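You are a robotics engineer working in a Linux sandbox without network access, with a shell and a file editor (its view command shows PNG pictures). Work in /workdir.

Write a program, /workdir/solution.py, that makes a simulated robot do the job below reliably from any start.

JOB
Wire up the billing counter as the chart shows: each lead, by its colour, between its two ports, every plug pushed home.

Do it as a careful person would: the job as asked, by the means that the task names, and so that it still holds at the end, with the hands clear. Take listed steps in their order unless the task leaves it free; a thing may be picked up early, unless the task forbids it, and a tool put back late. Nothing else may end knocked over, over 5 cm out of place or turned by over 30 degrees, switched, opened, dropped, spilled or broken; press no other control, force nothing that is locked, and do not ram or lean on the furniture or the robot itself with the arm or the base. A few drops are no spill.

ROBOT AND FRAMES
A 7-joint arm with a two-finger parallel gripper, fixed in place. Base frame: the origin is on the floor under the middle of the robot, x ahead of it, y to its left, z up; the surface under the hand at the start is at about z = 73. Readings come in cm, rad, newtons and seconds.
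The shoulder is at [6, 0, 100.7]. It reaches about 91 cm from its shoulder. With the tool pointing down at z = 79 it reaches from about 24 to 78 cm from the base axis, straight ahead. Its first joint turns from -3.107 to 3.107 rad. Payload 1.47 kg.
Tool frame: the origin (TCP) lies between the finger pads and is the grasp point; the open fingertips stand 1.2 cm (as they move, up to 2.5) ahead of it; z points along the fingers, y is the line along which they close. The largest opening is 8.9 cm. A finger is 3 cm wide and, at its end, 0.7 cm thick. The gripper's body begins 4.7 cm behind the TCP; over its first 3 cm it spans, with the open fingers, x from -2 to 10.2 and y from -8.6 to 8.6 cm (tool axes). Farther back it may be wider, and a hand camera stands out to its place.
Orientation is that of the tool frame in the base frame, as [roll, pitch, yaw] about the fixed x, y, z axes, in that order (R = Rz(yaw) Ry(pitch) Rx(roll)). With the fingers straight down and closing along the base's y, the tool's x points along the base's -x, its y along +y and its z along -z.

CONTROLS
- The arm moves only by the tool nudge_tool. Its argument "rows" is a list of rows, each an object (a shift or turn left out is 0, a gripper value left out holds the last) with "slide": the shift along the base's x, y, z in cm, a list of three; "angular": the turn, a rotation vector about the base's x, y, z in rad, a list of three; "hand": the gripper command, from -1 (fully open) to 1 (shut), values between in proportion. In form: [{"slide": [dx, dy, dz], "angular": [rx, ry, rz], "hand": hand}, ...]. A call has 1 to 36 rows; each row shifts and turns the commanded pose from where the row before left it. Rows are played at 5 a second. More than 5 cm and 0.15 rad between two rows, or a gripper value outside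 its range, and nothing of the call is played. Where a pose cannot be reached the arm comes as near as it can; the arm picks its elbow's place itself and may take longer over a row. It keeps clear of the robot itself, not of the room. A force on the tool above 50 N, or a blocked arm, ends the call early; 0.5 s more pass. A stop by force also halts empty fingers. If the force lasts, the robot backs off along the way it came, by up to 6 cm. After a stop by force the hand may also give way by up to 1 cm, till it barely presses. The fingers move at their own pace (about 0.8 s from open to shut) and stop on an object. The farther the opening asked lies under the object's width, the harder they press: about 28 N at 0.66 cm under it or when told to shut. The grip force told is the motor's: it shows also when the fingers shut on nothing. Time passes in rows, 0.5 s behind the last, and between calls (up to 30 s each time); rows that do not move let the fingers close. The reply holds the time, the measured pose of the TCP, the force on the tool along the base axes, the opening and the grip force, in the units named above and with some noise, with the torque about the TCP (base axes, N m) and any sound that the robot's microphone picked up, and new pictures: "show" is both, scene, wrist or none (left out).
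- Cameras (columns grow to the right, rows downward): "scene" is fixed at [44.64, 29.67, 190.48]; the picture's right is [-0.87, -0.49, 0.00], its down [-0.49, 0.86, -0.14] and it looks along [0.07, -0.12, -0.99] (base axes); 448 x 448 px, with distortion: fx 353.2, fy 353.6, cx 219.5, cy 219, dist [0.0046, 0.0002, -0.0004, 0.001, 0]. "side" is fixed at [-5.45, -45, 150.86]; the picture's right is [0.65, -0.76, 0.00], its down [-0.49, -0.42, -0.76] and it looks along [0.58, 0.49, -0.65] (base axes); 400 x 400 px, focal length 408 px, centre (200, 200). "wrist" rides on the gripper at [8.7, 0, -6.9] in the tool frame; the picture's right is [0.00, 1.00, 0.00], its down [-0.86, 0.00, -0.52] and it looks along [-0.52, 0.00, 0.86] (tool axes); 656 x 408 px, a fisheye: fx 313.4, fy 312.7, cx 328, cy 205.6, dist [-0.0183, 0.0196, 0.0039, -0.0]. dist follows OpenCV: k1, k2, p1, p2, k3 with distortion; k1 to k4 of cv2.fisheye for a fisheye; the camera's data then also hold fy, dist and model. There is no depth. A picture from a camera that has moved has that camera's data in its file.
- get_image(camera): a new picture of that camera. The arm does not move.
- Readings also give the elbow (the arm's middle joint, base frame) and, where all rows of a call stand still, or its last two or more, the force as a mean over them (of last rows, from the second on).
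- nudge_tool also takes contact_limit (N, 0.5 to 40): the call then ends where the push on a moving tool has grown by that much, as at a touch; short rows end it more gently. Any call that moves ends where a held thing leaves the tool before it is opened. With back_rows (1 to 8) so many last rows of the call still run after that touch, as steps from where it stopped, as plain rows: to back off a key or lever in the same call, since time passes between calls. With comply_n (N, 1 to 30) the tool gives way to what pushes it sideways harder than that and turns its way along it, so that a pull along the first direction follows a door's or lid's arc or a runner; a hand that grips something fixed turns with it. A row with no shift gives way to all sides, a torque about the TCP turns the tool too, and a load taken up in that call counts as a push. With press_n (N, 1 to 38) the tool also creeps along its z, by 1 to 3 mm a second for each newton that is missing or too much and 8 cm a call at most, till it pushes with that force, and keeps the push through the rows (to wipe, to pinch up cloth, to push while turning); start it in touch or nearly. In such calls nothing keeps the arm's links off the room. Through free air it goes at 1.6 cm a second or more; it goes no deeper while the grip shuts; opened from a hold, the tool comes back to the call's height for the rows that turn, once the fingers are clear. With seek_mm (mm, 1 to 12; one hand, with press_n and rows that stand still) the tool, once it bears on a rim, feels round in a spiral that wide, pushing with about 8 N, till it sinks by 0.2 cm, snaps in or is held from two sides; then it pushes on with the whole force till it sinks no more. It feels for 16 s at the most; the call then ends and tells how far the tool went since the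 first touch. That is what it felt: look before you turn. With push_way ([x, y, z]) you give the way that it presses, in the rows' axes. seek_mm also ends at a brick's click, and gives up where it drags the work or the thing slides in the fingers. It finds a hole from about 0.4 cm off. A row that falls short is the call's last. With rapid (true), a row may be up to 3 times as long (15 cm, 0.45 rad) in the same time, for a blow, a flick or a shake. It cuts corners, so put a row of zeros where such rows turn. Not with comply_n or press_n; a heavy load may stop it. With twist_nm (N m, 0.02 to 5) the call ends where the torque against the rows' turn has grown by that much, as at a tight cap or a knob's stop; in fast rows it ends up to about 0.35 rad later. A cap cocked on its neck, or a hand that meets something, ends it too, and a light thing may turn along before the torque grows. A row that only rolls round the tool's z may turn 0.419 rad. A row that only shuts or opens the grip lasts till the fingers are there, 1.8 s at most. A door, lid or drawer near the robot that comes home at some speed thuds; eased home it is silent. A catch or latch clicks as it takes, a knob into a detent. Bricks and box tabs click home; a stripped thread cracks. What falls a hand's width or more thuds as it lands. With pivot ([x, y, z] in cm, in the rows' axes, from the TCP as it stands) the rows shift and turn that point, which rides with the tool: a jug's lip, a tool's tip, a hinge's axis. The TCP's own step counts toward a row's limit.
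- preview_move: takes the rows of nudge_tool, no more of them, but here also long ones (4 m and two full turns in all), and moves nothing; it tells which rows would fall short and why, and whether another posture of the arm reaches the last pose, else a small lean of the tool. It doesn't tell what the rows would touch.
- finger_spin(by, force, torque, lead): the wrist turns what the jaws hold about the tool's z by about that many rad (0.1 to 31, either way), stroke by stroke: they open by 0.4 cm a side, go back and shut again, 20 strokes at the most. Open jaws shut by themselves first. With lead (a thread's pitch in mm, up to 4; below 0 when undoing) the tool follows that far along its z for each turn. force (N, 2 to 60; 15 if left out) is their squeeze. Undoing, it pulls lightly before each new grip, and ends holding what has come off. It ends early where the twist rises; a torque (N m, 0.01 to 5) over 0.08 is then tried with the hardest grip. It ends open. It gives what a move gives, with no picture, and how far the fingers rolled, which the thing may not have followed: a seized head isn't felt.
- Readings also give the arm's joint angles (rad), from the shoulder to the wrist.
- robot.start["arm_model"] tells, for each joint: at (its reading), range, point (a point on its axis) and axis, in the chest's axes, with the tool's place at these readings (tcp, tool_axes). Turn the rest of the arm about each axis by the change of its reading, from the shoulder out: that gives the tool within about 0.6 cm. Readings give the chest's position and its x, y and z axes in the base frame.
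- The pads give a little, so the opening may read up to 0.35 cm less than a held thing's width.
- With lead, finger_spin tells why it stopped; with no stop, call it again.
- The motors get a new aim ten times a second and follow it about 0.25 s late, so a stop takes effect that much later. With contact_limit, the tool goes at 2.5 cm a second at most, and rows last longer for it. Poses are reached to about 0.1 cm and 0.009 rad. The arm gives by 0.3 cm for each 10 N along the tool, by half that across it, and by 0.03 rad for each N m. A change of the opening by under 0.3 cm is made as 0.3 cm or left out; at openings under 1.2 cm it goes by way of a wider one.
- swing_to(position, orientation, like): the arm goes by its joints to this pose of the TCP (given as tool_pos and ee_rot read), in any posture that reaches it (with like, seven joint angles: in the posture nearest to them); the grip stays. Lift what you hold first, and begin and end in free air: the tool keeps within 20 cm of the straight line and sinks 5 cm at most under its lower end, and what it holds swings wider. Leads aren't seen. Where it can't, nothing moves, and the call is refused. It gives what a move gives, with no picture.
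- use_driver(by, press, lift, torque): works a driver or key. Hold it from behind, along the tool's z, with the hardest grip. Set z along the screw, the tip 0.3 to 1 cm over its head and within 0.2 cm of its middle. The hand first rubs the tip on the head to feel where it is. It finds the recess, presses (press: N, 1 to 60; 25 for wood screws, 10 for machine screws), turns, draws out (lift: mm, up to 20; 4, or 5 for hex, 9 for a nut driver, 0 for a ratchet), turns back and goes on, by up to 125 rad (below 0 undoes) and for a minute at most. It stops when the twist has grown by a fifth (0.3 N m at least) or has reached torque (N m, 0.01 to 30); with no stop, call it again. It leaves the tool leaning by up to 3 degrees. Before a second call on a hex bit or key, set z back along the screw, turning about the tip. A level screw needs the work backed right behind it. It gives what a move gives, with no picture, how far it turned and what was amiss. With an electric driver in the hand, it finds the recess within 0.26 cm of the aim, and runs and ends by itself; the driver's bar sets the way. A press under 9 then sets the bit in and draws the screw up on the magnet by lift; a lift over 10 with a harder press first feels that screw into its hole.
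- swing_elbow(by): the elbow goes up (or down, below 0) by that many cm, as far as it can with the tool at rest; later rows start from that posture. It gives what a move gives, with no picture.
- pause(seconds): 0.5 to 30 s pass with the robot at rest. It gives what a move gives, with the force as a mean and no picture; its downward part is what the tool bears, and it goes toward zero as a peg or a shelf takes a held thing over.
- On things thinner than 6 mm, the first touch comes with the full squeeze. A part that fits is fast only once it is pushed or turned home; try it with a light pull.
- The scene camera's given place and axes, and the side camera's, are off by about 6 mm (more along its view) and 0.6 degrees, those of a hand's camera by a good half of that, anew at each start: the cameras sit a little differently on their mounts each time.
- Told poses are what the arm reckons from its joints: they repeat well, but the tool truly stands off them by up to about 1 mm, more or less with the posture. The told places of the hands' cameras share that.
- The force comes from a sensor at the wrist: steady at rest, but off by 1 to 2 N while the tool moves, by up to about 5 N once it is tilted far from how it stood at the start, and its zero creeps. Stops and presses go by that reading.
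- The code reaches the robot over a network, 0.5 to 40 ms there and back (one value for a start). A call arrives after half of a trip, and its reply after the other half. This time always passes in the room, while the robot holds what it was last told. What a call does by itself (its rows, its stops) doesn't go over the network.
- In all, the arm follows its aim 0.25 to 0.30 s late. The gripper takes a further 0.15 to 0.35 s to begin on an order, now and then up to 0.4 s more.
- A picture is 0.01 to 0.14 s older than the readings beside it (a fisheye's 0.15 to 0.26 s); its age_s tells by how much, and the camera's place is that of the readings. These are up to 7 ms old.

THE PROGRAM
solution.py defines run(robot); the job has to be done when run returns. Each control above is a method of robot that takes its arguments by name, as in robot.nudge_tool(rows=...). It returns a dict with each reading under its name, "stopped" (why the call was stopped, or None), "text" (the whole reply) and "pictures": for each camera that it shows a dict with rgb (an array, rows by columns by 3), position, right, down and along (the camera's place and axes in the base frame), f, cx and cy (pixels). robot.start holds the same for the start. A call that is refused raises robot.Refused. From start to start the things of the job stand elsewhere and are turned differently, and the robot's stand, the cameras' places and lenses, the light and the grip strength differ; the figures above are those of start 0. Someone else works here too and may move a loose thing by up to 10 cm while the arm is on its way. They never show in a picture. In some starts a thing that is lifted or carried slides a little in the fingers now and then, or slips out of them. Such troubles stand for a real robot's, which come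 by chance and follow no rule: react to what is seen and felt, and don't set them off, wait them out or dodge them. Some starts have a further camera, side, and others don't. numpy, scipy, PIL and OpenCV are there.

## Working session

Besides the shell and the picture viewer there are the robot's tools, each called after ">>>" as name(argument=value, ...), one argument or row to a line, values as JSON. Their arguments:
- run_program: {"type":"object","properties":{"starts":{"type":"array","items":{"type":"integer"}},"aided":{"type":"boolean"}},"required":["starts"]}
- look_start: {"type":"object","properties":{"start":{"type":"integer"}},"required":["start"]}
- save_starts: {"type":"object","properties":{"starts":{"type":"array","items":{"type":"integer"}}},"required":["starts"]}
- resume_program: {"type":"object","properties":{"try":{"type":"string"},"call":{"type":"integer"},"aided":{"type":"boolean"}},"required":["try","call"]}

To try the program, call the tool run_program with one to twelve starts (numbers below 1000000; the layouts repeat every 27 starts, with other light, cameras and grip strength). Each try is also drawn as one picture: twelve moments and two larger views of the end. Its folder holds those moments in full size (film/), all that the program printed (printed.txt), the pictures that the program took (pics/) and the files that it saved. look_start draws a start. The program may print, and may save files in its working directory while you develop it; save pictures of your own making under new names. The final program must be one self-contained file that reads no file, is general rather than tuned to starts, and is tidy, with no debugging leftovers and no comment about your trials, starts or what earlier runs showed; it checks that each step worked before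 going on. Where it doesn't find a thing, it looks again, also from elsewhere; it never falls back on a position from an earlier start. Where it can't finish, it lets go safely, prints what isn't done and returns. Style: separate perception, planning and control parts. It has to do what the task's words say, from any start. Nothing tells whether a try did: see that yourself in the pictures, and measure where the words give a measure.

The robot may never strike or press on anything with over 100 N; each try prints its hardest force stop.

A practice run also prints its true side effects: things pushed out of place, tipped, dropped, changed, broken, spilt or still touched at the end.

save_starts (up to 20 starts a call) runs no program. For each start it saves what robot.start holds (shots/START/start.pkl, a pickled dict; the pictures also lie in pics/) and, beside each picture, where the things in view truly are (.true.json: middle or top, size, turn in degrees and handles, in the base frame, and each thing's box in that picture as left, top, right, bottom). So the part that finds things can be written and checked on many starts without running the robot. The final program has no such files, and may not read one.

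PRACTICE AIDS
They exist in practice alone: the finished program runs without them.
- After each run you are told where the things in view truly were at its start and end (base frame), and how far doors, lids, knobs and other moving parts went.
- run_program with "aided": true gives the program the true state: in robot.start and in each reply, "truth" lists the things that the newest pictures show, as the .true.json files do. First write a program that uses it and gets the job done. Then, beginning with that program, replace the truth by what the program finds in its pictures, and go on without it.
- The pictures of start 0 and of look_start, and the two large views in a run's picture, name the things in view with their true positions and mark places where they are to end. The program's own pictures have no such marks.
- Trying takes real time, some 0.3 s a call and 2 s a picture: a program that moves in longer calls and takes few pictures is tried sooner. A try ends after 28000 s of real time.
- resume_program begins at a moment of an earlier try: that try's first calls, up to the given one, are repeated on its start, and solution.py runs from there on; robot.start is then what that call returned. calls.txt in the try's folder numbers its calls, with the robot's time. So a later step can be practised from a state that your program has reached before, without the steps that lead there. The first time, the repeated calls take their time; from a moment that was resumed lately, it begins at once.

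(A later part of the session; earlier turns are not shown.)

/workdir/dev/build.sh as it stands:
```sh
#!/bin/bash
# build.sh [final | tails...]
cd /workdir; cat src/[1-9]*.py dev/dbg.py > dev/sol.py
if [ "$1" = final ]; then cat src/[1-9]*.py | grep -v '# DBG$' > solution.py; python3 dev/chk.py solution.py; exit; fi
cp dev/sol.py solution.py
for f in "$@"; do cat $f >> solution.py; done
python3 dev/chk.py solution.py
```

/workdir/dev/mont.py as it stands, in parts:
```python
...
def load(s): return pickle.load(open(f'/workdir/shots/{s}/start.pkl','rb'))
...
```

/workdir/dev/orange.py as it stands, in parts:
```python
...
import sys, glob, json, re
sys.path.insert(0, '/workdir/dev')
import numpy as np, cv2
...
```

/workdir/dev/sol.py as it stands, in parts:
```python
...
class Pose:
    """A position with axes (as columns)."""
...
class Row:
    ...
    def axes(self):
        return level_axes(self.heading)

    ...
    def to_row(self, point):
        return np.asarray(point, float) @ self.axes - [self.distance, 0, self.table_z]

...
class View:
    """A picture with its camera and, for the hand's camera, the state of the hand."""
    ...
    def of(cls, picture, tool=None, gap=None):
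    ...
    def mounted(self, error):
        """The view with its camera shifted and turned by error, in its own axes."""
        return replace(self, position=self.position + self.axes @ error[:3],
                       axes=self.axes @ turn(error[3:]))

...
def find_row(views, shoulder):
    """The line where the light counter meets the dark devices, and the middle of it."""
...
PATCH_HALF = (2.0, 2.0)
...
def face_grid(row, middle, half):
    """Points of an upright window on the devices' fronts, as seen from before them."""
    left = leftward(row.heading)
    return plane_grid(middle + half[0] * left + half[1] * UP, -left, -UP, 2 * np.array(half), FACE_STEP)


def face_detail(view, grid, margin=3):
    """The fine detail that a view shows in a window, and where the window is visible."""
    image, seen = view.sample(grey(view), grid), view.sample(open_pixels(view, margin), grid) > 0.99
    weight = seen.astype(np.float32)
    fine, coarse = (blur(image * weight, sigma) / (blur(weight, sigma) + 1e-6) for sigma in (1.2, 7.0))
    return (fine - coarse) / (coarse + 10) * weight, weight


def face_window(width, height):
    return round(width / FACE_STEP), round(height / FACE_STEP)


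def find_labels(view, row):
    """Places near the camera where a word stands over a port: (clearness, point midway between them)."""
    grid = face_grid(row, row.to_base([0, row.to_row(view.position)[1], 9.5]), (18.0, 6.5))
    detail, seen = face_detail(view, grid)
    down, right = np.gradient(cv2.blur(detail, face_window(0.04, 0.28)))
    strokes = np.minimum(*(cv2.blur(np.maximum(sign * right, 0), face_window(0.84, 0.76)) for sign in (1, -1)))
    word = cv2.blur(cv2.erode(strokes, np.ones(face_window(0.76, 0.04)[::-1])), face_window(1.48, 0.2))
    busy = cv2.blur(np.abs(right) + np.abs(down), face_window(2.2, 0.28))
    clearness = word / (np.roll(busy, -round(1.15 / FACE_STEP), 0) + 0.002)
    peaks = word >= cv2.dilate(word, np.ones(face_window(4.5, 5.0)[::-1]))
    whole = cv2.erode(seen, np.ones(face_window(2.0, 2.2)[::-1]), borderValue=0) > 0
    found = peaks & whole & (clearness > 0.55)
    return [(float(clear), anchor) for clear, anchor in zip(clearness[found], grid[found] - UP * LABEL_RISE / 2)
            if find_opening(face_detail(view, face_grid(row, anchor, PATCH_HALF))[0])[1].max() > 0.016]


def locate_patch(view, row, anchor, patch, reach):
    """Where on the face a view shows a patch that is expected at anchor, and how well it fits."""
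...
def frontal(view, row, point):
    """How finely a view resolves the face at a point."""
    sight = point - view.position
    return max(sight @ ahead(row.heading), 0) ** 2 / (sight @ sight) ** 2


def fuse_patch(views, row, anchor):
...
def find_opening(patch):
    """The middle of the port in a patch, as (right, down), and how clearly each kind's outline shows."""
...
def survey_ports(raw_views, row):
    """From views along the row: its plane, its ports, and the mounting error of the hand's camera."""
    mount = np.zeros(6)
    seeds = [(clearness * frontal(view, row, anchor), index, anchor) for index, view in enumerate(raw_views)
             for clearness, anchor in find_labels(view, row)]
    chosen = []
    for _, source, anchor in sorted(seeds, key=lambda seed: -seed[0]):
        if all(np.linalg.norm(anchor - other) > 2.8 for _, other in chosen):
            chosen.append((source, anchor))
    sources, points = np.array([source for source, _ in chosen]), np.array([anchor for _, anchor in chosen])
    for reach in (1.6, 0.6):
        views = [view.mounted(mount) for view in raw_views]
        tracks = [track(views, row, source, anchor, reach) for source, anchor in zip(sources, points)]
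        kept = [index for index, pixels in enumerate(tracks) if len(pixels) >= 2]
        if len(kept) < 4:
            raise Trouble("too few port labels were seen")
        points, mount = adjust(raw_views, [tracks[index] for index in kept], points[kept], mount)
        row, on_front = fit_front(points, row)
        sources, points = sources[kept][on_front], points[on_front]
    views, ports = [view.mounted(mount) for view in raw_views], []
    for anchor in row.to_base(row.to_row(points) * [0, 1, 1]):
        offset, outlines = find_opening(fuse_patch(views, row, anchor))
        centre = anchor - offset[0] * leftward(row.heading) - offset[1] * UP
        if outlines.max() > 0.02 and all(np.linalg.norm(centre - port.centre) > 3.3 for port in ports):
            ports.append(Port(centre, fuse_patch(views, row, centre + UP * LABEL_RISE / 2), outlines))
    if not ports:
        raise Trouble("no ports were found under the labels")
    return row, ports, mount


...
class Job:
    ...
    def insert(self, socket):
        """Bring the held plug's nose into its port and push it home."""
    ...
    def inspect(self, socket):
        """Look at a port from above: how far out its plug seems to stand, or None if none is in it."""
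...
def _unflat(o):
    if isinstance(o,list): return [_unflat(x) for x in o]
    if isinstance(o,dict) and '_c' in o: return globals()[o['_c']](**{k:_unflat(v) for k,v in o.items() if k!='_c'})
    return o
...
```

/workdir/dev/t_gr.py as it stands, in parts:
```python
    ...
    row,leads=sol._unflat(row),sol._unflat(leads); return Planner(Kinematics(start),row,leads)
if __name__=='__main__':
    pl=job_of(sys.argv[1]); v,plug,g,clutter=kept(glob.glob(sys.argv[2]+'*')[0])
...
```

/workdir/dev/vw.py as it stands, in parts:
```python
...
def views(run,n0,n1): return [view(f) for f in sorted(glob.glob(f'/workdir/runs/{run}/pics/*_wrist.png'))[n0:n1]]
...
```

>>> run_program(
  starts=[75,76,77,78,79,80,81,82,83,84,85,86],
)

```text
start 75: the program ran to its end; ended at 1101 s after 427 calls; force stops 0; side effects: none; picture: runs/042_start75/film.png
truly, at the start (base frame, cm): yellow lead middle [38.1, 50.1, 73.3]; yellow plug middle [51.3, 55.6, 73.7], turned -82.0 degrees; yellow plug middle [52.3, 48.4, 73.7], turned -82.0 degrees; blue lead middle [33.0, 38.7, 73.3]; blue plug middle [46.3, 43.2, 73.6], turned -86.0 degrees; blue plug middle [46.8, 36.0, 73.6], turned -86.0 degrees; purple lead middle [33.1, 26.0, 73.3]; purple plug middle [46.4, 21.2, 73.6], turned -125.0 degrees; purple plug middle [42.3, 15.3, 73.6], turned -125.0 degrees; green lead middle [32.5, 2.6, 73.3]; green plug middle [45.5, 8.4, 73.7], turned -81.0 degrees; green plug middle [46.7, 1.3, 73.7], turned -81.0 degrees; red lead middle [31.8, -16.2, 73.3]; red plug middle [42.0, -6.5, 73.7], turned -62.0 degrees; red plug middle [45.5, -12.9, 73.7], turned -61.0 degrees; orange lead middle [30.5, -29.5, 73.3]
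truly, at the end (base frame, cm): yellow lead middle [43.5, 33.2, 76.6]; yellow plug middle [55.1, 44.6, 77.0], turned -91.0 degrees; yellow plug middle [55.1, 20.3, 83.4], turned -91.0 degrees; blue lead middle [44.8, 38.2, 76.8]; blue plug middle [54.9, 54.5, 77.0], turned -88.0 degrees; blue plug middle [54.9, 24.4, 83.3], turned -90.0 degrees; purple lead middle [42.5, 24.4, 76.7]; purple plug middle [54.9, 34.5, 76.9], turned -89.0 degrees; purple plug middle [54.9, 16.0, 83.3], turned -90.0 degrees; green lead middle [41.6, -2.6, 74.6]; green plug middle [55.1, 1.8, 77.0], turned -90.0 degrees; green plug middle [55.1, -6.5, 77.0], turned -90.0 degrees; red lead middle [44.9, -7.9, 77.0]; red plug middle [55.0, 7.6, 83.3], turned -90.0 degrees; red plug middle [55.0, -24.5, 77.0], turned -90.0 degrees; orange lead middle [43.2, 0.2, 76.8]
All plugs are home.

start 76: the program ran to its end; ended at 1044 s after 394 calls; force stops 0; side effects: none; picture: runs/042_start76/film.png
truly, at the start (base frame, cm): yellow lead middle [33.0, 39.1, 73.3]; yellow plug middle [47.0, 36.3, 73.7], turned -116.0 degrees; yellow plug middle [43.9, 29.8, 73.7], turned -116.0 degrees; blue lead middle [37.1, 23.0, 73.3]; blue plug middle [51.2, 22.4, 73.6], turned -107.0 degrees; blue plug middle [49.1, 15.6, 73.6], turned -107.0 degrees; purple lead middle [35.7, 2.4, 73.3]; purple plug middle [48.3, 9.0, 73.6], turned -75.0 degrees; purple plug middle [49.6, 2.0, 73.6], turned -78.0 degrees; green lead middle [39.5, -8.3, 73.3]; green plug middle [53.5, -3.4, 73.7], turned -77.0 degrees; green plug middle [52.9, -10.4, 73.7], turned -90.0 degrees; red lead middle [39.3, -30.3, 73.3]; red plug middle [50.6, -23.9, 73.7], turned -63.0 degrees; red plug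 middle [54.0, -30.2, 73.7], turned -63.0 degrees; orange lead middle [32.8, -40.6, 73.3]
truly, at the end (base frame, cm): yellow lead middle [48.4, 17.9, 76.7]; yellow plug middle [60.1, 29.5, 77.0], turned -90.0 degrees; yellow plug middle [60.1, 5.2, 83.4], turned -91.0 degrees; blue lead middle [49.8, 22.1, 76.6]; blue plug middle [59.9, 39.4, 77.0], turned -86.0 degrees; blue plug middle [59.9, 9.4, 83.4], turned -90.0 degrees; purple lead middle [47.6, 9.5, 76.8]; purple plug middle [59.9, 19.5, 77.0], turned -90.0 degrees; purple plug middle [59.9, 1.0, 83.3], turned -90.0 degrees; green lead middle [46.7, -17.7, 74.6]; green plug middle [60.1, -13.2, 77.0], turned -90.0 degrees; green plug middle [60.1, -21.5, 77.0], turned -90.0 degrees; red lead middle [50.1, -22.2, 76.9]; red plug middle [60.0, -7.4, 83.4], turned -90.0 degrees; red plug middle [59.9, -39.5, 77.0], turned -91.0 degrees; orange lead middle [48.2, -14.7, 76.9]
Setback: the lead caught on something.
All plugs are home.

start 77: the program ran to its end; ended at 1103 s after 396 calls; force stops 0; side effects: none; picture: runs/042_start77/film.png
truly, at the start (base frame, cm): yellow lead middle [33.8, 46.6, 73.3]; yellow plug middle [46.8, 52.5, 73.7], turned -80.0 degrees; yellow plug middle [48.0, 45.4, 73.7], turned -80.0 degrees; blue lead middle [44.5, 39.7, 73.3]; blue plug middle [58.7, 42.6, 73.6], turned -99.0 degrees; blue plug middle [57.6, 35.5, 73.6], turned -99.0 degrees; purple lead middle [43.3, 20.3, 73.3]; purple plug middle [57.0, 23.5, 73.6], turned -91.0 degrees; purple plug middle [56.8, 16.3, 73.6], turned -91.0 degrees; green lead middle [38.8, 9.7, 73.3]; green plug middle [53.0, 8.4, 73.7], turned -110.0 degrees; green plug middle [50.6, 1.7, 73.7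], turned -110.0 degrees; red lead middle [39.0, -17.3, 73.3]; red plug middle [50.1, -8.7, 73.7], turned -68.0 degrees; red plug middle [52.9, -15.4, 73.7], turned -67.0 degrees; orange lead middle [30.2, -26.0, 73.3]
truly, at the end (base frame, cm): yellow lead middle [48.3, 26.7, 76.8]; yellow plug middle [60.1, 39.5, 77.0], turned -90.0 degrees; yellow plug middle [60.1, 15.2, 83.4], turned -90.0 degrees; blue lead middle [49.5, 33.5, 76.7]; blue plug middle [59.9, 49.5, 77.0], turned -89.0 degrees; blue plug middle [59.9, 19.4, 83.4], turned -90.0 degrees; purple lead middle [47.5, 19.6, 76.6]; purple plug middle [59.9, 29.5, 77.0], turned -89.0 degrees; purple plug middle [59.9, 11.0, 83.3], turned -91.0 degrees; green lead middle [46.6, -7.9, 74.9]; green plug middle [60.1, -3.2, 77.0], turned -90.0 degrees; green plug middle [60.1, -11.5, 77.0], turned -90.0 degrees; red lead middle [50.6, -12.3, 76.2]; red plug middle [59.9, 2.7, 83.4], turned -93.0 degrees; red plug middle [60.0, -29.4, 76.9], turned -91.0 degrees; orange lead middle [48.1, -4.8, 77.1]
All plugs are home.

start 78: the program ran to its end; ended at 2097 s after 764 calls; force stops 0; side effects: none; picture: runs/042_start78/film.png
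truly, at the start (base frame, cm): yellow lead middle [50.1, 26.2, 73.4]; yellow plug middle [59.8, 36.6, 73.7], turned -57.0 degrees; yellow plug middle [63.8, 30.6, 73.7], turned -57.0 degrees; blue lead middle [45.5, 19.4, 73.4]; blue plug middle [59.4, 21.5, 73.7], turned -97.0 degrees; blue plug middle [58.6, 14.3, 73.6], turned -96.0 degrees; purple lead middle [44.1, -1.1, 73.3]; purple plug middle [56.0, 6.6, 73.6], turned -72.0 degrees; purple plug middle [58.2, -0.3, 73.6], turned -72.0 degrees; green lead middle [46.7, -14.7, 73.4]; green plug middle [58.1, -7.0, 73.7], turned -64.0 degrees; green plug middle [61.3, -13.5, 73.7], turned -64.0 degrees; red lead middle [31.8, -16.9, 73.1]; red plug middle [45.8, -15.2, 73.7], turned -98.0 degrees; red plug middle [44.8, -22.3, 73.7], turned -98.0 degrees; orange lead middle [48.9, -32.1, 73.3]
truly, at the end (base frame, cm): yellow lead middle [57.1, 15.9, 78.0]; yellow plug middle [65.1, 24.6, 77.0], turned -91.0 degrees; yellow plug middle [65.1, 0.3, 83.4], turned -92.0 degrees; blue lead middle [57.9, 17.5, 76.9]; blue plug middle [64.9, 34.4, 77.0], turned -88.0 degrees; blue plug middle [64.9, 4.4, 83.3], turned -90.0 degrees; purple lead middle [52.9, 4.1, 76.4]; purple plug middle [64.9, 14.6, 77.0], turned -90.0 degrees; purple plug middle [64.9, -3.9, 83.3], turned -91.0 degrees; green lead middle [54.1, -27.0, 75.7]; green plug middle [65.1, -18.2, 77.0], turned -90.0 degrees; green plug middle [65.1, -26.5, 77.0], turned -90.0 degrees; red lead middle [54.4, -28.9, 79.2]; red plug middle [64.9, -12.4, 83.3], turned -89.0 degrees; red plug middle [64.9, -44.5, 77.0], turned -90.0 degrees; orange lead middle [53.0, -20.3, 77.6]
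Setback: the fingers came down on something.
Setback: the lead caught on something.
All plugs are home.

start 79: the program ran to its end; ended at 945 s after 379 calls; force stops 0; side effects: none; picture: runs/042_start79/film.png
truly, at the start (base frame, cm): yellow lead middle [27.2, 37.9, 73.3]; yellow plug middle [40.8, 33.4, 73.7], turned -123.0 degrees; yellow plug middle [36.9, 27.4, 73.7], turned -123.0 degrees; blue lead middle [31.0, 23.3, 73.3]; blue plug middle [44.9, 20.8, 73.6], turned -115.0 degrees; blue plug middle [41.8, 14.3, 73.6], turned -115.0 degrees; purple lead middle [34.0, 11.0, 73.3]; purple plug middle [48.8, 10.5, 73.6], turned -125.0 degrees; purple plug middle [44.6, 4.6, 73.6], turned -125.0 degrees; green lead middle [30.5, -16.1, 73.3]; green plug middle [44.2, -12.1, 73.7], turned -88.0 degrees; green plug middle [44.5, -19.3, 73.7], turned -88.0 degrees; red lead middle [31.3, -26.8, 73.3]; red plug middle [45.5, -28.2, 73.7], turned -111.0 degrees; red plug middle [42.8, -34.8, 73.7], turned -112.0 degrees; orange lead middle [34.3, -50.4, 73.3]
truly, at the end (base frame, cm): yellow lead middle [43.3, 11.6, 76.7]; yellow plug middle [55.1, 24.5, 77.0], turned -89.0 degrees; yellow plug middle [55.1, 0.2, 83.4], turned -90.0 degrees; blue lead middle [44.5, 19.0, 76.6]; blue plug middle [54.9, 34.5, 77.0], turned -89.0 degrees; blue plug middle [54.9, 4.4, 83.4], turned -90.0 degrees; purple lead middle [43.5, 1.8, 76.6]; purple plug middle [54.9, 14.5, 77.0], turned -90.0 degrees; purple plug middle [54.9, -4.0, 83.4], turned -90.0 degrees; green lead middle [41.6, -22.7, 74.7]; green plug middle [55.1, -18.2, 77.0], turned -90.0 degrees; green plug middle [55.1, -26.5, 77.0], turned -91.0 degrees; red lead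 middle [45.1, -27.8, 76.5]; red plug middle [54.9, -12.4, 83.3], turned -90.0 degrees; red plug middle [55.0, -44.4, 76.9], turned -91.0 degrees; orange lead middle [43.2, -19.8, 77.0]
All plugs are home.

start 80: the program ran to its end; ended at 1084 s after 402 calls; force stops 0; side effects: none; picture: runs/042_start80/film.png
truly, at the start (base frame, cm): yellow lead middle [34.8, 36.0, 73.4]; yellow plug middle [48.4, 40.0, 73.7], turned -89.0 degrees; yellow plug middle [48.7, 32.8, 73.7], turned -88.0 degrees; blue lead middle [42.1, 29.3, 73.3]; blue plug middle [56.2, 28.2, 73.6], turned -109.0 degrees; blue plug middle [53.8, 21.4, 73.6], turned -109.0 degrees; purple lead middle [34.8, 6.7, 73.3]; purple plug middle [48.7, 9.3, 73.6], turned -94.0 degrees; purple plug middle [48.2, 2.1, 73.6], turned -94.0 degrees; green lead middle [40.0, -10.0, 73.3]; green plug middle [54.3, -9.2, 73.7], turned -100.0 degrees; green plug middle [52.8, -16.2, 73.7], turned -104.0 degrees; red lead middle [38.6, -19.4, 73.3]; red plug middle [52.2, -20.8, 73.7], turned -111.0 degrees; red plug middle [50.5, -27.4, 73.7], turned -116.0 degrees; orange lead middle [40.1, -36.7, 73.3]
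truly, at the end (base frame, cm): yellow lead middle [48.2, 16.7, 76.8]; yellow plug middle [60.1, 29.5, 76.9], turned -90.0 degrees; yellow plug middle [60.1, 5.2, 83.4], turned -90.0 degrees; blue lead middle [49.5, 23.8, 76.4]; blue plug middle [59.9, 39.5, 77.0], turned -90.0 degrees; blue plug middle [59.9, 9.4, 83.3], turned -91.0 degrees; purple lead middle [47.5, 10.2, 76.8]; purple plug middle [59.9, 19.5, 77.0], turned -90.0 degrees; purple plug middle [59.9, 1.1, 83.3], turned -91.0 degrees; green lead middle [48.4, -19.4, 75.8]; green plug middle [60.1, -13.2, 77.0], turned -90.0 degrees; green plug middle [60.1, -21.5, 77.0], turned -90.0 degrees; red lead middle [49.2, -23.2, 79.5]; red plug middle [59.9, -7.4, 83.4], turned -90.0 degrees; red plug middle [60.0, -39.4, 77.0], turned -91.0 degrees; orange lead middle [47.9, -15.0, 79.5]
All plugs are home.

start 81: the program ran to its end; ended at 1010 s after 375 calls; force stops 0; side effects: none; picture: runs/042_start81/film.png
truly, at the start (base frame, cm): yellow lead middle [34.6, 40.2, 73.4]; yellow plug middle [46.5, 48.9, 73.7], turned -66.0 degrees; yellow plug middle [48.0, 42.4, 73.8], turned -64.0 degrees; blue lead middle [42.4, 34.3, 73.3]; blue plug middle [56.4, 34.1, 73.6], turned -100.0 degrees; blue plug middle [54.6, 27.2, 73.6], turned -106.0 degrees; purple lead middle [36.5, 10.2, 73.4]; purple plug middle [49.9, 14.8, 73.6], turned -86.0 degrees; purple plug middle [50.2, 7.5, 73.6], turned -85.0 degrees; green lead middle [42.5, 4.1, 73.3]; green plug middle [56.6, 1.9, 73.7], turned -114.0 degrees; green plug middle [53.7, -4.7, 73.7], turned -114.0 degrees; red lead middle [35.6, -16.5, 73.3]; red plug middle [46.8, -8.0, 73.7], turned -68.0 degrees; red plug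 middle [49.6, -14.7, 73.7], turned -68.0 degrees; orange lead middle [34.1, -26.5, 73.3]
truly, at the end (base frame, cm): yellow lead middle [48.5, 28.3, 76.6]; yellow plug middle [60.1, 39.6, 77.0], turned -91.0 degrees; yellow plug middle [60.1, 15.3, 83.4], turned -91.0 degrees; blue lead middle [49.7, 33.1, 76.7]; blue plug middle [59.9, 49.5, 77.0], turned -89.0 degrees; blue plug middle [59.9, 19.4, 83.4], turned -90.0 degrees; purple lead middle [47.5, 20.2, 76.8]; purple plug middle [59.9, 29.5, 76.9], turned -89.0 degrees; purple plug middle [59.9, 11.0, 83.3], turned -90.0 degrees; green lead middle [47.6, -3.2, 75.1]; green plug middle [60.1, -3.2, 77.0], turned -90.0 degrees; green plug middle [60.1, -11.4, 77.0], turned -91.0 degrees; red lead middle [50.3, -11.8, 76.4]; red plug middle [60.0, 2.6, 83.4], turned -90.0 degrees; red plug middle [59.9, -29.5, 76.9], turned -91.0 degrees; orange lead middle [49.2, -8.1, 77.4]
All plugs are home.

start 82: the program ran to its end; ended at 1312 s after 456 calls; force stops 0; side effects: none; picture: runs/042_start82/film.png
truly, at the start (base frame, cm): yellow lead middle [43.4, 57.9, 73.3]; yellow plug middle [57.7, 58.4, 73.7], turned -103.0 degrees; yellow plug middle [56.1, 51.4, 73.7], turned -102.0 degrees; blue lead middle [38.5, 47.8, 73.3]; blue plug middle [51.5, 42.4, 73.6], turned -127.0 degrees; blue plug middle [47.1, 36.6, 73.6], turned -127.0 degrees; purple lead middle [38.6, 31.7, 73.3]; purple plug middle [52.0, 27.4, 73.6], turned -123.0 degrees; purple plug middle [48.1, 21.3, 73.6], turned -123.0 degrees; green lead middle [38.4, 14.4, 73.3]; green plug middle [52.6, 13.1, 73.7], turned -110.0 degrees; green plug middle [50.2, 6.3, 73.7], turned -110.0 degrees; red lead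 middle [38.6, -3.8, 73.3]; red plug middle [52.5, -5.8, 73.7], turned -113.0 degrees; red plug middle [49.7, -12.4, 73.7], turned -113.0 degrees; orange lead middle [43.0, -17.8, 73.3]
truly, at the end (base frame, cm): yellow lead middle [48.7, 33.3, 76.3]; yellow plug middle [60.1, 44.6, 77.0], turned -91.0 degrees; yellow plug middle [60.1, 20.3, 83.4], turned -91.0 degrees; blue lead middle [49.6, 38.0, 76.8]; blue plug middle [59.9, 54.5, 77.0], turned -88.0 degrees; blue plug middle [59.9, 24.4, 83.4], turned -90.0 degrees; purple lead middle [47.6, 24.5, 76.7]; purple plug middle [59.9, 34.5, 77.0], turned -90.0 degrees; purple plug middle [59.9, 16.0, 83.3], turned -90.0 degrees; green lead middle [46.6, -2.7, 74.8]; green plug middle [60.1, 1.8, 77.0], turned -89.0 degrees; green plug middle [60.1, -6.5, 77.0], turned -90.0 degrees; red lead middle [50.1, -7.8, 76.6]; red plug middle [60.0, 7.6, 83.4], turned -90.0 degrees; red plug middle [59.9, -24.5, 76.9], turned -91.0 degrees; orange lead middle [48.1, 0.3, 77.0]
All plugs are home.

start 83: the program ran to its end; ended at 1190 s after 434 calls; force stops 0; side effects: none; picture: runs/042_start83/film.png
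truly, at the start (base frame, cm): yellow lead middle [40.1, 42.8, 73.3]; yellow plug middle [54.2, 44.9, 73.7], turned -96.0 degrees; yellow plug middle [53.4, 37.7, 73.7], turned -96.0 degrees; blue lead middle [42.1, 22.2, 73.3]; blue plug middle [55.4, 26.8, 73.6], turned -86.0 degrees; blue plug middle [56.0, 19.6, 73.6], turned -86.0 degrees; purple lead middle [39.1, 11.7, 73.3]; purple plug middle [53.1, 9.6, 73.6], turned -113.0 degrees; purple plug middle [50.2, 3.0, 73.6], turned -113.0 degrees; green lead middle [41.1, -6.3, 73.3]; green plug middle [54.6, -1.9, 73.7], turned -87.0 degrees; green plug middle [55.0, -9.1, 73.7], turned -87.0 degrees; red lead middle [38.6, -16.8, 73.4]; red plug middle [52.7, -12.8, 73.7], turned -91.0 degrees; red plug middle [51.8, -19.9, 73.7], turned -87.0 degrees; orange lead middle [36.3, -26.1, 73.4]
truly, at the end (base frame, cm): yellow lead middle [48.3, 22.8, 76.7]; yellow plug middle [60.1, 34.5, 77.0], turned -90.0 degrees; yellow plug middle [60.1, 10.2, 83.4], turned -90.0 degrees; blue lead middle [49.7, 28.0, 76.5]; blue plug middle [59.9, 44.5, 77.0], turned -88.0 degrees; blue plug middle [59.9, 14.4, 83.3], turned -90.0 degrees; purple lead middle [47.6, 14.5, 76.8]; purple plug middle [59.9, 24.5, 77.0], turned -89.0 degrees; purple plug middle [59.9, 6.0, 83.3], turned -90.0 degrees; green lead middle [47.7, -8.3, 75.1]; green plug middle [60.1, -8.2, 77.0], turned -91.0 degrees; green plug middle [60.1, -16.5, 77.0], turned -91.0 degrees; red lead middle [54.2, -15.3, 77.8]; red plug middle [60.0, -2.4, 83.3], turned -90.0 degrees; red plug middle [59.9, -34.4, 77.0], turned -93.0 degrees; orange lead middle [52.0, -12.6, 77.6]
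Setback: the plug slipped out of the fingers.
All plugs are home.

start 84: the program ran to its end; ended at 1300 s after 492 calls; force stops 0; side effects: none; picture: runs/042_start84/film.png
truly, at the start (base frame, cm): yellow lead middle [37.1, 39.3, 73.4]; yellow plug middle [48.2, 47.9, 73.7], turned -66.0 degrees; yellow plug middle [51.4, 41.5, 73.8], turned -67.0 degrees; blue lead middle [39.4, 36.9, 73.4]; blue plug middle [53.3, 33.6, 73.6], turned -115.0 degrees; blue plug middle [49.7, 27.4, 73.6], turned -121.0 degrees; purple lead middle [35.7, 21.8, 73.3]; purple plug middle [49.8, 21.2, 73.6], turned -107.0 degrees; purple plug middle [47.7, 14.3, 73.6], turned -107.0 degrees; green lead middle [27.5, 5.9, 73.3]; green plug middle [41.0, 10.1, 73.7], turned -87.0 degrees; green plug middle [41.4, 2.9, 73.7], turned -87.0 degrees; red lead middle [38.4, -13.6, 73.3]; red plug middle [51.9, -9.5, 73.7], turned -88.0 degrees; red plug middle [52.2, -16.7, 73.7], turned -88.0 degrees; orange lead middle [44.4, -43.0, 73.3]
truly, at the end (base frame, cm): yellow lead middle [43.4, 27.9, 76.5]; yellow plug middle [55.1, 39.5, 77.0], turned -90.0 degrees; yellow plug middle [55.1, 15.3, 83.4], turned -92.0 degrees; blue lead middle [44.7, 32.8, 76.5]; blue plug middle [54.9, 49.4, 77.0], turned -87.0 degrees; blue plug middle [54.9, 19.4, 83.3], turned -90.0 degrees; purple lead middle [42.5, 20.0, 76.7]; purple plug middle [54.9, 29.5, 76.9], turned -89.0 degrees; purple plug middle [54.9, 11.0, 83.3], turned -90.0 degrees; green lead middle [41.6, -7.8, 74.8]; green plug middle [55.1, -3.2, 77.0], turned -90.0 degrees; green plug middle [55.1, -11.5, 77.0], turned -89.0 degrees; red lead middle [45.1, -12.8, 76.7]; red plug middle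 [55.0, 2.6, 83.4], turned -90.0 degrees; red plug middle [55.0, -29.5, 77.0], turned -91.0 degrees; orange lead middle [43.2, -5.0, 76.9]
All plugs are home.

start 85: the program ran to its end; ended at 1045 s after 398 calls; force stops 0; side effects: none; picture: runs/042_start85/film.png
truly, at the start (base frame, cm): yellow lead middle [29.9, 46.3, 73.3]; yellow plug middle [43.2, 51.4, 73.7], turned -84.0 degrees; yellow plug middle [44.0, 44.2, 73.7], turned -84.0 degrees; blue lead middle [35.0, 27.1, 73.3]; blue plug middle [47.9, 32.7, 73.6], turned -82.0 degrees; blue plug middle [49.0, 25.5, 73.6], turned -82.0 degrees; purple lead middle [31.3, 15.0, 73.3]; purple plug middle [44.7, 20.9, 73.6], turned -79.0 degrees; purple plug middle [44.7, 14.3, 73.6], turned -78.0 degrees; green lead middle [35.1, 6.1, 73.4]; green plug middle [49.3, 7.3, 73.7], turned -99.0 degrees; green plug middle [48.1, 0.4, 73.7], turned -105.0 degrees; red lead middle [35.4, -8.1, 73.3]; red plug middle [48.4, -13.6, 73.7], turned -128.0 degrees; red plug middle [44.0, -19.3, 73.7], turned -128.0 degrees; orange lead middle [37.5, -26.3, 73.3]
truly, at the end (base frame, cm): yellow lead middle [43.3, 27.9, 76.7]; yellow plug middle [55.1, 39.6, 77.0], turned -91.0 degrees; yellow plug middle [55.1, 15.3, 83.4], turned -91.0 degrees; blue lead middle [44.8, 33.1, 76.6]; blue plug middle [54.9, 49.5, 77.0], turned -89.0 degrees; blue plug middle [54.9, 19.4, 83.4], turned -90.0 degrees; purple lead middle [42.5, 19.6, 76.8]; purple plug middle [54.9, 29.5, 77.0], turned -88.0 degrees; purple plug middle [54.9, 11.1, 83.3], turned -91.0 degrees; green lead middle [41.6, -6.9, 74.7]; green plug middle [55.1, -3.2, 77.0], turned -90.0 degrees; green plug middle [55.1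, -11.5, 77.0], turned -90.0 degrees; red lead middle [45.1, -12.8, 76.6]; red plug middle [55.0, 2.6, 83.4], turned -90.0 degrees; red plug middle [55.0, -29.4, 77.0], turned -91.0 degrees; orange lead middle [43.2, -4.9, 76.9]
All plugs are home.

start 86: the program ran to its end; ended at 1314 s after 478 calls; force stops 0; side effects: none; picture: runs/042_start86/film.png
truly, at the start (base frame, cm): yellow lead middle [13.5, 47.1, 73.3]; yellow plug middle [12.0, 61.3, 73.7], turned -9.0 degrees; yellow plug middle [19.1, 60.3, 73.7], turned -9.0 degrees; blue lead middle [19.2, 34.5, 73.3]; blue plug middle [21.6, 49.0, 73.6], turned -19.0 degrees; blue plug middle [27.3, 45.0, 73.6], turned -27.0 degrees; purple lead middle [31.5, 34.2, 73.3]; purple plug middle [37.0, 47.1, 73.6], turned -36.0 degrees; purple plug middle [42.8, 42.8, 73.6], turned -42.0 degrees; green lead middle [38.0, 19.2, 73.3]; green plug middle [47.4, 29.9, 73.7], turned -56.0 degrees; green plug middle [51.4, 24.0, 73.7], turned -56.0 degrees; red lead middle [59.6, 8.6, 73.8]; red plug middle [59.5, 22.6, 73.7], turned -15.0 degrees; red plug middle [66.5, 20.7, 73.7], turned -15.0 degrees; orange lead middle [50.0, 4.3, 73.3]
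truly, at the end (base frame, cm): yellow lead middle [28.8, 47.1, 77.0]; yellow plug middle [28.7, 63.4, 77.0], turned -44.0 degrees; yellow plug middle [45.9, 46.2, 83.4], turned -46.0 degrees; blue lead middle [25.8, 51.2, 76.8]; blue plug middle [21.5, 70.3, 76.9], turned -43.0 degrees; blue plug middle [42.8, 49.0, 83.4], turned -45.0 degrees; purple lead middle [34.0, 40.3, 76.7]; purple plug middle [35.7, 56.1, 76.9], turned -44.0 degrees; purple plug middle [48.8, 43.1, 83.3], turned -45.0 degrees; green lead middle [49.8, 26.2, 75.9]; green plug middle [58.9, 33.2, 77.0], turned -45.0 degrees; green plug middle [64.8, 27.3, 77.0], turned -46.0 degrees; red lead middle [57.6, 20.2, 77.3]; red plug middle [54.7, 37.1, 83.3], turned -45.0 degrees; red plug middle [77.3, 14.5, 77.0], turned -47.0 degrees; orange lead middle [53.3, 22.7, 77.2]
All plugs are home.
```

```bash
cd /workdir; python3 dev/sm.py 042; grep -c ROUND runs/042_*/log.txt | grep -v ':0'; bash dev/build.sh final; cp solution.py dev/final_043.py; awk 'length>120' solution.py; grep -c 'dbg\|DBG\|keep(' solution.py
```

```text
75 S15/12 pu.25+ pu.21+ RE~ gr.s28+ gr.19+ or.20+ or.20+ re.22+ re^.19+ BL~ ye.19+ ye.20+ bl.13+ bl~ bl.27+ ch [-0.10 0.05 f0.87]
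76 S16/12 gr.24+ gr.18+ re.19+ re.19+ or.18+ or.21+ BL~ pu.25+ pu.19+ ye.21+ ye.19+ bl.21+ bl~{pull [2. 2. 1.]}!(caught on something) bl.27+ ch [-0.04 0.08 f0.89]
77 S15/11S30/12 pu.25+ pu.17+ bl.18+ bl.17+ ye.20+ ye~ ye.19+ re.25+ re.19+ gr.18+ gr.24+ or.22+ or.21+ ch [-0.07 0.06 f0.88]
78 S15/12 BL~ pu.19+ pu.25+ RE~ gr.19+ gr.22+ RE~ BL~ ye.18+ ye.21+ bl~!(down on something) bl~ bl~ or.25+ or.24+ re.22+ re~{pull [4. 0. 1.]}!(caught on something) re^.20+ bl~ bl~ bl~ bl~ bl~ bl~ bl~ bl~ bl^.20+ bl~ bl~ bl~ bl.%s1s1+ ch [-0.07 0.09 f0.86]
79 S16/12 bl.25+ bl^.19+ pu.24+ pu.18+ ye.17+ ye.20+ RE~ gr^.19+ gr.24+ or.18+ or.21+ re.25+ re.25+ ch [-0.05 0.02 f0.88]
80 S16/12 YE~ bl.12+ bl.12+ pu.25+ pu.25+ ye.22+ ye.21+ or.16+ or.19+ RE~ gr.25+ gr.26+ re.20+ re^.17+ ch [-0.10 0.02 f0.87]
81 S15/12 gr.24+ gr.22+ ye.22+ ye.21+ bl.20+ bl.18+ pu.19+ pu.21+ OR~ re.20+ re.22+ or.24+ or.21+ ch [-0.04 0.09 f0.86]
82 S14/11S28/12 pu.17+ pu.24+ RE~ gr.25+ gr.19+ or.19+ or.24+ re^.24+ re.27+ BL~ BL~ ye.19+ ye~ ye.21+ bl.21+ bl^.19+ ch [-0.05 0.08 f0.84]
83 S15/12 gr.18+ gr~ gr.20+ OR~ re.20+ re.18+ or!(of the fingers) or.20+ or.%37+ BL~ pu.21+ pu.17+ ye.18+ ye.20+ bl.25+ bl.24+ ch [-0.11 0.01 f0.86]
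84 S16/10S31/11S47/12 ye%26+ ye.18+ PU~ bl.25+ bl.24+ pu.27+ pu.25+ RE~ gr~ gr%31+ gr%25+ RE~ or.24+ or.27+ re.20+ re.29+ ch [-0.08 0.13 f0.87]
85 S16/12 pu.27+ pu.24+ ye.22+ ye.21+ bl.18+ bl.19+ RE~ gr.28+ gr.18+ or.18+ or.12+ re.17+ re~ re.20+ ch [-0.10 0.07 f0.89]
86 S16/12 BL~ RE~ gr.22+ gr.20+ OR~ re.24+ re.19+ or.11+ or~ or.31+ pu.23+ pu.23+ BL~ ye.21+ ye~ ye.21+ bl.18+ bl.17+ ch [-0.06 0.06 f0.84]
runs/042_start78/log.txt:3
0
```

```bash
cd /workdir; cat > dev/t_miss.py <<'E'
"""t_miss.py RUN_start n : survey from the first n wrist views; tells at which stage each port is lost"""
import sys, glob, json, pickle
sys.path.insert(0,'/workdir/dev')
import sol
from sol import *
from PIL import Image
def views_of(d):
    fs=sorted(glob.glob(f'/workdir/runs/{d}/pics/*_wrist.json'),key=lambda f:int(f.split('/')[-1].split('_')[0]))
    T=np.array([[0,-0.857,-0.516],[1,0,0],[0,-0.516,0.857]]); out=[]
    for f in fs[1:70]:
        m=json.load(open(f)); m['rgb']=np.array(Image.open(f[:-4]+'png').convert('RGB')); v=View.of(m)
        ax=Rotation.from_matrix(v.axes@T.T).as_matrix(); tool=Pose(v.position-ax@[8.7,0,-6.9],ax)
        if tool.position[2]<92: out.append(replace(v,tool=tool,gap=8.88))
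    return out
def state_of(d):
    row,leads,mount,*_=pickle.load(open(sorted(glob.glob(f'/workdir/runs/{d}/s*.pkl'))[0],'rb'))
    return sol._unflat(row),sol._unflat(leads),mount
if __name__=='__main__':
    d,n=sys.argv[1],int(sys.argv[2]); row,leads,mount=state_of(d); views=views_of(d)[:n]
    r2,ports,m2=survey_ports(views,row); vs=[v.mounted(mount) for v in views]
    labs=[(c,i,a) for i,v in enumerate(views) for c,a in find_labels(v,row)]
    for l in leads:
        for s in l.sockets:
            ok=any(np.linalg.norm(p.centre-s.port.centre)<0.5 for p in ports)
            if not ok or len(sys.argv)>3:
                near=[(i,round(c,2),round(1e3*frontal(views[i],row,a),1),((a-s.port.anchor)@row.axes)[1:].round(1).tolist()) for c,i,a in labs if np.linalg.norm(a-s.port.anchor)<3]
                print(l.colour,round(s.lateral),round(s.height),'found' if ok else 'MISSED','labels',near,'outl',find_opening(fuse_patch(vs,row,s.port.anchor))[1].max().round(3))
                for i,c,_,_ in near[:3]:
                    a=[a for cc,ii,a in labs if ii==i and np.linalg.norm(a-s.port.anchor)<3][0]
                    patch=face_detail(views[i],face_grid(row,a,PATCH_HALF))[0]
                    print('   from',i,[(j,round(locate_patch(v,row,a,patch,1.6)[1],2)) for j,v in enumerate(views) if j!=i and frontal(v,row,a)>0.2*frontal(views[i],row,a)])
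E
for a in "042_start84 16" "042_start84 31" "042_start82 14" "042_start77 15" "035_start50 15" "034_start27 15"; do echo "== $a"; python3 dev/t_miss.py $a | cut -c1-230; done
```

```text
== 042_start84 16
orange -18 4 MISSED labels [] outl 0.046
== 042_start84 31
orange -18 4 MISSED labels [] outl 0.048
== 042_start82 14
== 042_start77 15
yellow 15 10 MISSED labels [] outl 0.082
== 035_start50 15
== 034_start27 15
```

```bash
cd /workdir; cat > dev/t_clear.py <<'E'
from t_miss import *
import inspect, multiprocessing as mp
src=inspect.getsource(sol.find_labels).replace('clearness > 0.55','clearness > 0.25').replace('def find_labels','def low_labels').replace('(float(clear), anchor)','(float(clear), anchor, find_opening(face_detail(view, face_grid(row, anchor, PATCH_HALF))[0])[1].max())').replace('> 0.016','> 0.008')
exec(src,sol.__dict__)
def one(d):
    cv2.setNumThreads(1)
    row,leads,mount=state_of(d); n=int(open(f'/workdir/runs/{d}/log.txt').read().split('survey ')[1].split(']')[1].split()[0])
    views=[v.mounted(mount) for v in views_of(d)[:n]]
    labs=[(c,o,a,frontal(v,row,a)) for v in views for c,a,o in sol.low_labels(v,row)]
    S=[(l.colour,s) for l in leads for s in l.sockets]
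    best=[max([(round(c,2),round(float(o),3)) for c,o,a,f in labs if np.linalg.norm(a-s.port.anchor)<0.8],default=(0,0),key=lambda t:min(t[0]/0.55,t[1]/0.016))+(col[:2],round(s.height)) for col,s in S]
    false=sorted([(round(c,2),round(float(o),3),*row.to_row(a)[1:].round().astype(int).tolist()) for c,o,a,f in labs if o>0.016 and c>0.33 and all(np.linalg.norm(a-s.port.anchor)>2.8 for _,s in S)])[::-1]
    return d[-2:],sorted(best)[:2],len(false),[f for f in false if abs(f[3]-5)<1.3 or abs(f[3]-11.4)<1.3][:2]
ds=[d.split('/')[-1] for d in sorted(glob.glob('/workdir/runs/042_*'))]+['035_start50','034_start27','035_start39','035_start46','034_start30']
with mp.Pool(4) as p:
    for r in p.imap(one,ds): print(*r)
E
cd dev; python3 t_clear.py
```

```text
75 [(0.9, 0.044, 'gr', 4), (0.98, 0.027, 'or', 4)] 2 []
76 [(2.33, 0.075, 'bl', 4), (2.34, 0.075, 'or', 4)] 0 []
77 [(0, 0, 'ye', 10), (1.67, 0.071, 'or', 4)] 0 []
78 [(0, 0, 'bl', 4), (0.72, 0.038, 'or', 4)] 2 []
79 [(0.86, 0.053, 'bl', 4), (1.16, 0.048, 'gr', 4)] 0 []
80 [(0.97, 0.058, 'or', 4), (1.2, 0.064, 'gr', 4)] 1 [(0.35, 0.025, 35, 11)]
81 [(0.71, 0.049, 'gr', 4), (0.73, 0.057, 'or', 4)] 2 []
82 [(1.84, 0.068, 'gr', 4), (1.96, 0.074, 'or', 4)] 3 [(0.39, 0.032, 1, 12)]
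83 [(1.04, 0.067, 'or', 4), (1.28, 0.071, 'gr', 4)] 3 [(0.34, 0.031, -29, 12)]
84 [(0.55, 0.054, 'or', 4), (0.57, 0.052, 'gr', 4)] 4 [(0.33, 0.04, -50, 4)]
85 [(0, 0, 'ye', 10), (0.92, 0.067, 'or', 4)] 4 []
86 [(0.96, 0.063, 'or', 4), (1.13, 0.069, 'ye', 4)] 5 [(0.37, 0.03, -38, 11)]
50 [(1.03, 0.031, 'gr', 4), (1.1, 0.035, 'gr', 4)] 2 [(0.36, 0.016, 44, 6)]
27 [(1.01, 0.072, 'gr', 4), (1.01, 0.082, 'or', 4)] 4 [(0.4, 0.044, -50, 4)]
39 [(1.95, 0.073, 'gr', 4), (2.38, 0.076, 'or', 4)] 2 []
46 [(2.05, 0.071, 'or', 4), (2.1, 0.086, 'ye', 4)] 3 [(0.34, 0.021, -29, 12)]
30 [(0.77, 0.079, 'or', 4), (0.95, 0.079, 'gr', 4)] 8 [(0.35, 0.017, -7, 4)]
```

```bash
cd /workdir; cat > dev/t_pass.py <<'E'
from t_miss import *
import inspect, multiprocessing as mp
ORIG=inspect.getsource(sol.find_labels)
def pic(f):
    m=json.load(open(f)); m['rgb']=np.array(Image.open(f[:-4]+'png').convert('RGB')); return View.of(m)
def one(a):
    d,thr,wid,twice=a; cv2.setNumThreads(1)
    exec(ORIG.replace('> 0.55',f'> {thr}').replace('face_window(4.5, 5.0)',f'face_window({wid}, 5.0)'),sol.__dict__)
    fs=sorted(glob.glob(f'/workdir/runs/{d}/pics/*_wrist.json'),key=lambda f:int(f.split('/')[-1].split('_')[0]))
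    n=next(i for i,f in enumerate(fs[1:]) if json.load(open(f))['position'][2]>112 and i>5)
    views=views_of(d)[:n]; w=pic(fs[0]); T=np.array([[0,-0.857,-0.516],[1,0,0],[0,-0.516,0.857]]); ax=Rotation.from_matrix(w.axes@T.T).as_matrix()
    w=replace(w,tool=Pose(w.position-ax@[8.7,0,-6.9],ax),gap=8.88)
    row=find_row([w,pic(glob.glob(f'/workdir/runs/{d}/pics/000_scene.json')[0])],np.array([6,0,100.7]))[0]
    try:
        row,ports,mount=survey_ports(views,row)
        if twice: row,ports,mount=survey_ports(views,row)
    except Trouble as t: return d[-2:]+':T'
    h=np.array([row.to_row(p.centre)[2] for p in ports]); up,lo=(abs(h-10.4)<0.5).sum(),(abs(h-4)<0.5).sum()
    return '' if (up,lo,len(h))==(5,7,12) else f'{d[-2:]}:{up}+{lo}/{len(h)}'
ds=[d.split('/')[-1] for r in('034','035','036','037','042') for d in sorted(glob.glob(f'/workdir/runs/{r}_*'))]
with mp.Pool(mp.cpu_count()) as p:
    for cfg in eval(sys.argv[1]): print(cfg,' '.join(filter(None,p.map(one,[(d,*cfg) for d in ds]))),flush=True)
E
nproc; cd dev; time python3 t_pass.py "[(0.55,4.5,0),(0.45,3.4,0),(0.45,4.5,0)]"
```

```text
2
(0.55, 4.5, 0) 28:4+7/11 54:4+7/11 57:5+7/13 58:4+7/11 61:5+6/11 63:5+6/11 64:4+7/12 68:4+7/11 77:4+7/11 79:5+6/11 80:4+7/11 84:5+5/10
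(0.45, 3.4, 0) 28:4+7/11 54:4+7/11 57:5+7/13 58:4+7/11 64:4+7/12 68:4+7/11 77:4+7/11 79:5+6/11 80:4+7/11 83:5+7/13
Still running in the background as job /tmp/bash_jobs.1000/6c4d10138677 (pid 12785).
```

```bash
cd /workdir/dev; kill -- -$(cat /tmp/bash_jobs.1000/6c4d10138677/pid); cat > t_stage.py <<'E'
from t_miss import *
import inspect
exec(inspect.getsource(sol.find_labels).replace('> 0.55','> 0.45').replace('face_window(4.5, 5.0)','face_window(3.4, 5.0)'),sol.__dict__)
def pic(f):
    m=json.load(open(f)); m['rgb']=np.array(Image.open(f[:-4]+'png').convert('RGB')); return View.of(m)
src=inspect.getsource(sol.survey_ports).replace("    for reach in","    SHOW('chosen',row,points)\n    for reach in").replace("        points, mount = adjust","        SHOW('tracked',row,points[kept])\n        points, mount = adjust").replace("    views, ports =","    SHOW('front',row,points)\n    views, ports =")
sol.SHOW=lambda n,row,p: print('  ',n,sorted((round(y,1),round(z,1)) for _,y,z in row.to_row(p).tolist() if z>9))
exec(src,sol.__dict__)
for d in sys.argv[1:]:
    fs=sorted(glob.glob(f'/workdir/runs/{d}/pics/*_wrist.json'),key=lambda f:int(f.split('/')[-1].split('_')[0]))
    n=next(i for i,f in enumerate(fs[1:]) if json.load(open(f))['position'][2]>112 and i>5)
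    views=views_of(d)[:n]; w=pic(fs[0]); T=np.array([[0,-0.857,-0.516],[1,0,0],[0,-0.516,0.857]]); ax=Rotation.from_matrix(w.axes@T.T).as_matrix()
    w=replace(w,tool=Pose(w.position-ax@[8.7,0,-6.9],ax),gap=8.88)
    row=find_row([w,pic(glob.glob(f'/workdir/runs/{d}/pics/000_scene.json')[0])],np.array([6,0,100.7]))[0]
    print(d,len(views)); row,ports,mount=sol.survey_ports(views,row); sol.SHOW('ports',row,np.array([p.centre for p in ports]))
E
python3 t_stage.py 042_start77 042_start80 036_start58 037_start64 2>&1 | uniq
```

```text
042_start77 15
   chosen [(3.1, 11.6), (6.9, 11.6), (11.5, 11.8), (19.3, 11.8)]
   tracked [(3.1, 11.6), (6.9, 11.6), (11.5, 11.8), (19.3, 11.8)]
   tracked [(2.7, 11.4), (6.7, 11.4), (11.1, 11.4), (19.4, 11.4)]
   front [(2.6, 11.4), (6.7, 11.4), (11.0, 11.4), (19.4, 11.5)]
   ports [(2.6, 10.5), (6.8, 10.5), (11.0, 10.4), (19.4, 10.5)]
042_start80 16
   chosen [(-7.3, 11.1), (-3.3, 11.2), (1.5, 11.1), (5.2, 11.2), (9.8, 11.4)]
   tracked [(-3.3, 11.2), (1.5, 11.1), (5.2, 11.2), (9.8, 11.4)]
   tracked [(-3.2, 11.3), (1.1, 11.3), (5.3, 11.4), (9.4, 11.2)]
   front [(-3.2, 11.3), (1.1, 11.3), (5.3, 11.3), (9.5, 11.3)]
   ports [(-3.1, 10.4), (1.1, 10.3), (5.3, 10.3), (9.5, 10.3)]
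036_start58 16
   chosen [(2.4, 11.4), (6.5, 11.4), (11.0, 11.4), (19.4, 11.3)]
   tracked [(2.4, 11.4), (6.5, 11.4), (11.0, 11.4), (19.4, 11.3)]
   tracked [(2.3, 11.5), (6.5, 11.5), (11.0, 11.5), (19.6, 11.5)]
   front [(2.3, 11.4), (6.5, 11.5), (11.0, 11.6), (19.6, 11.5)]
   ports [(2.6, 10.5), (6.8, 10.5), (11.0, 10.5), (19.4, 10.5)]
037_start64 14
   chosen [(7.2, 11.7), (12.3, 11.8), (16.1, 9.4), (19.8, 11.9), (24.6, 11.7)]
   tracked [(7.2, 11.7), (12.3, 11.8), (16.1, 9.4), (19.8, 11.9), (24.6, 11.7)]
   tracked [(7.5, 11.5), (12.4, 11.5), (16.1, 9.4), (20.3, 11.5), (24.8, 11.5)]
   front [(7.5, 11.5), (12.4, 11.5), (16.1, 9.4), (20.4, 11.5), (24.8, 11.5)]
   ports [(7.7, 10.5), (11.9, 10.5), (20.3, 10.5), (24.5, 10.5)]
```

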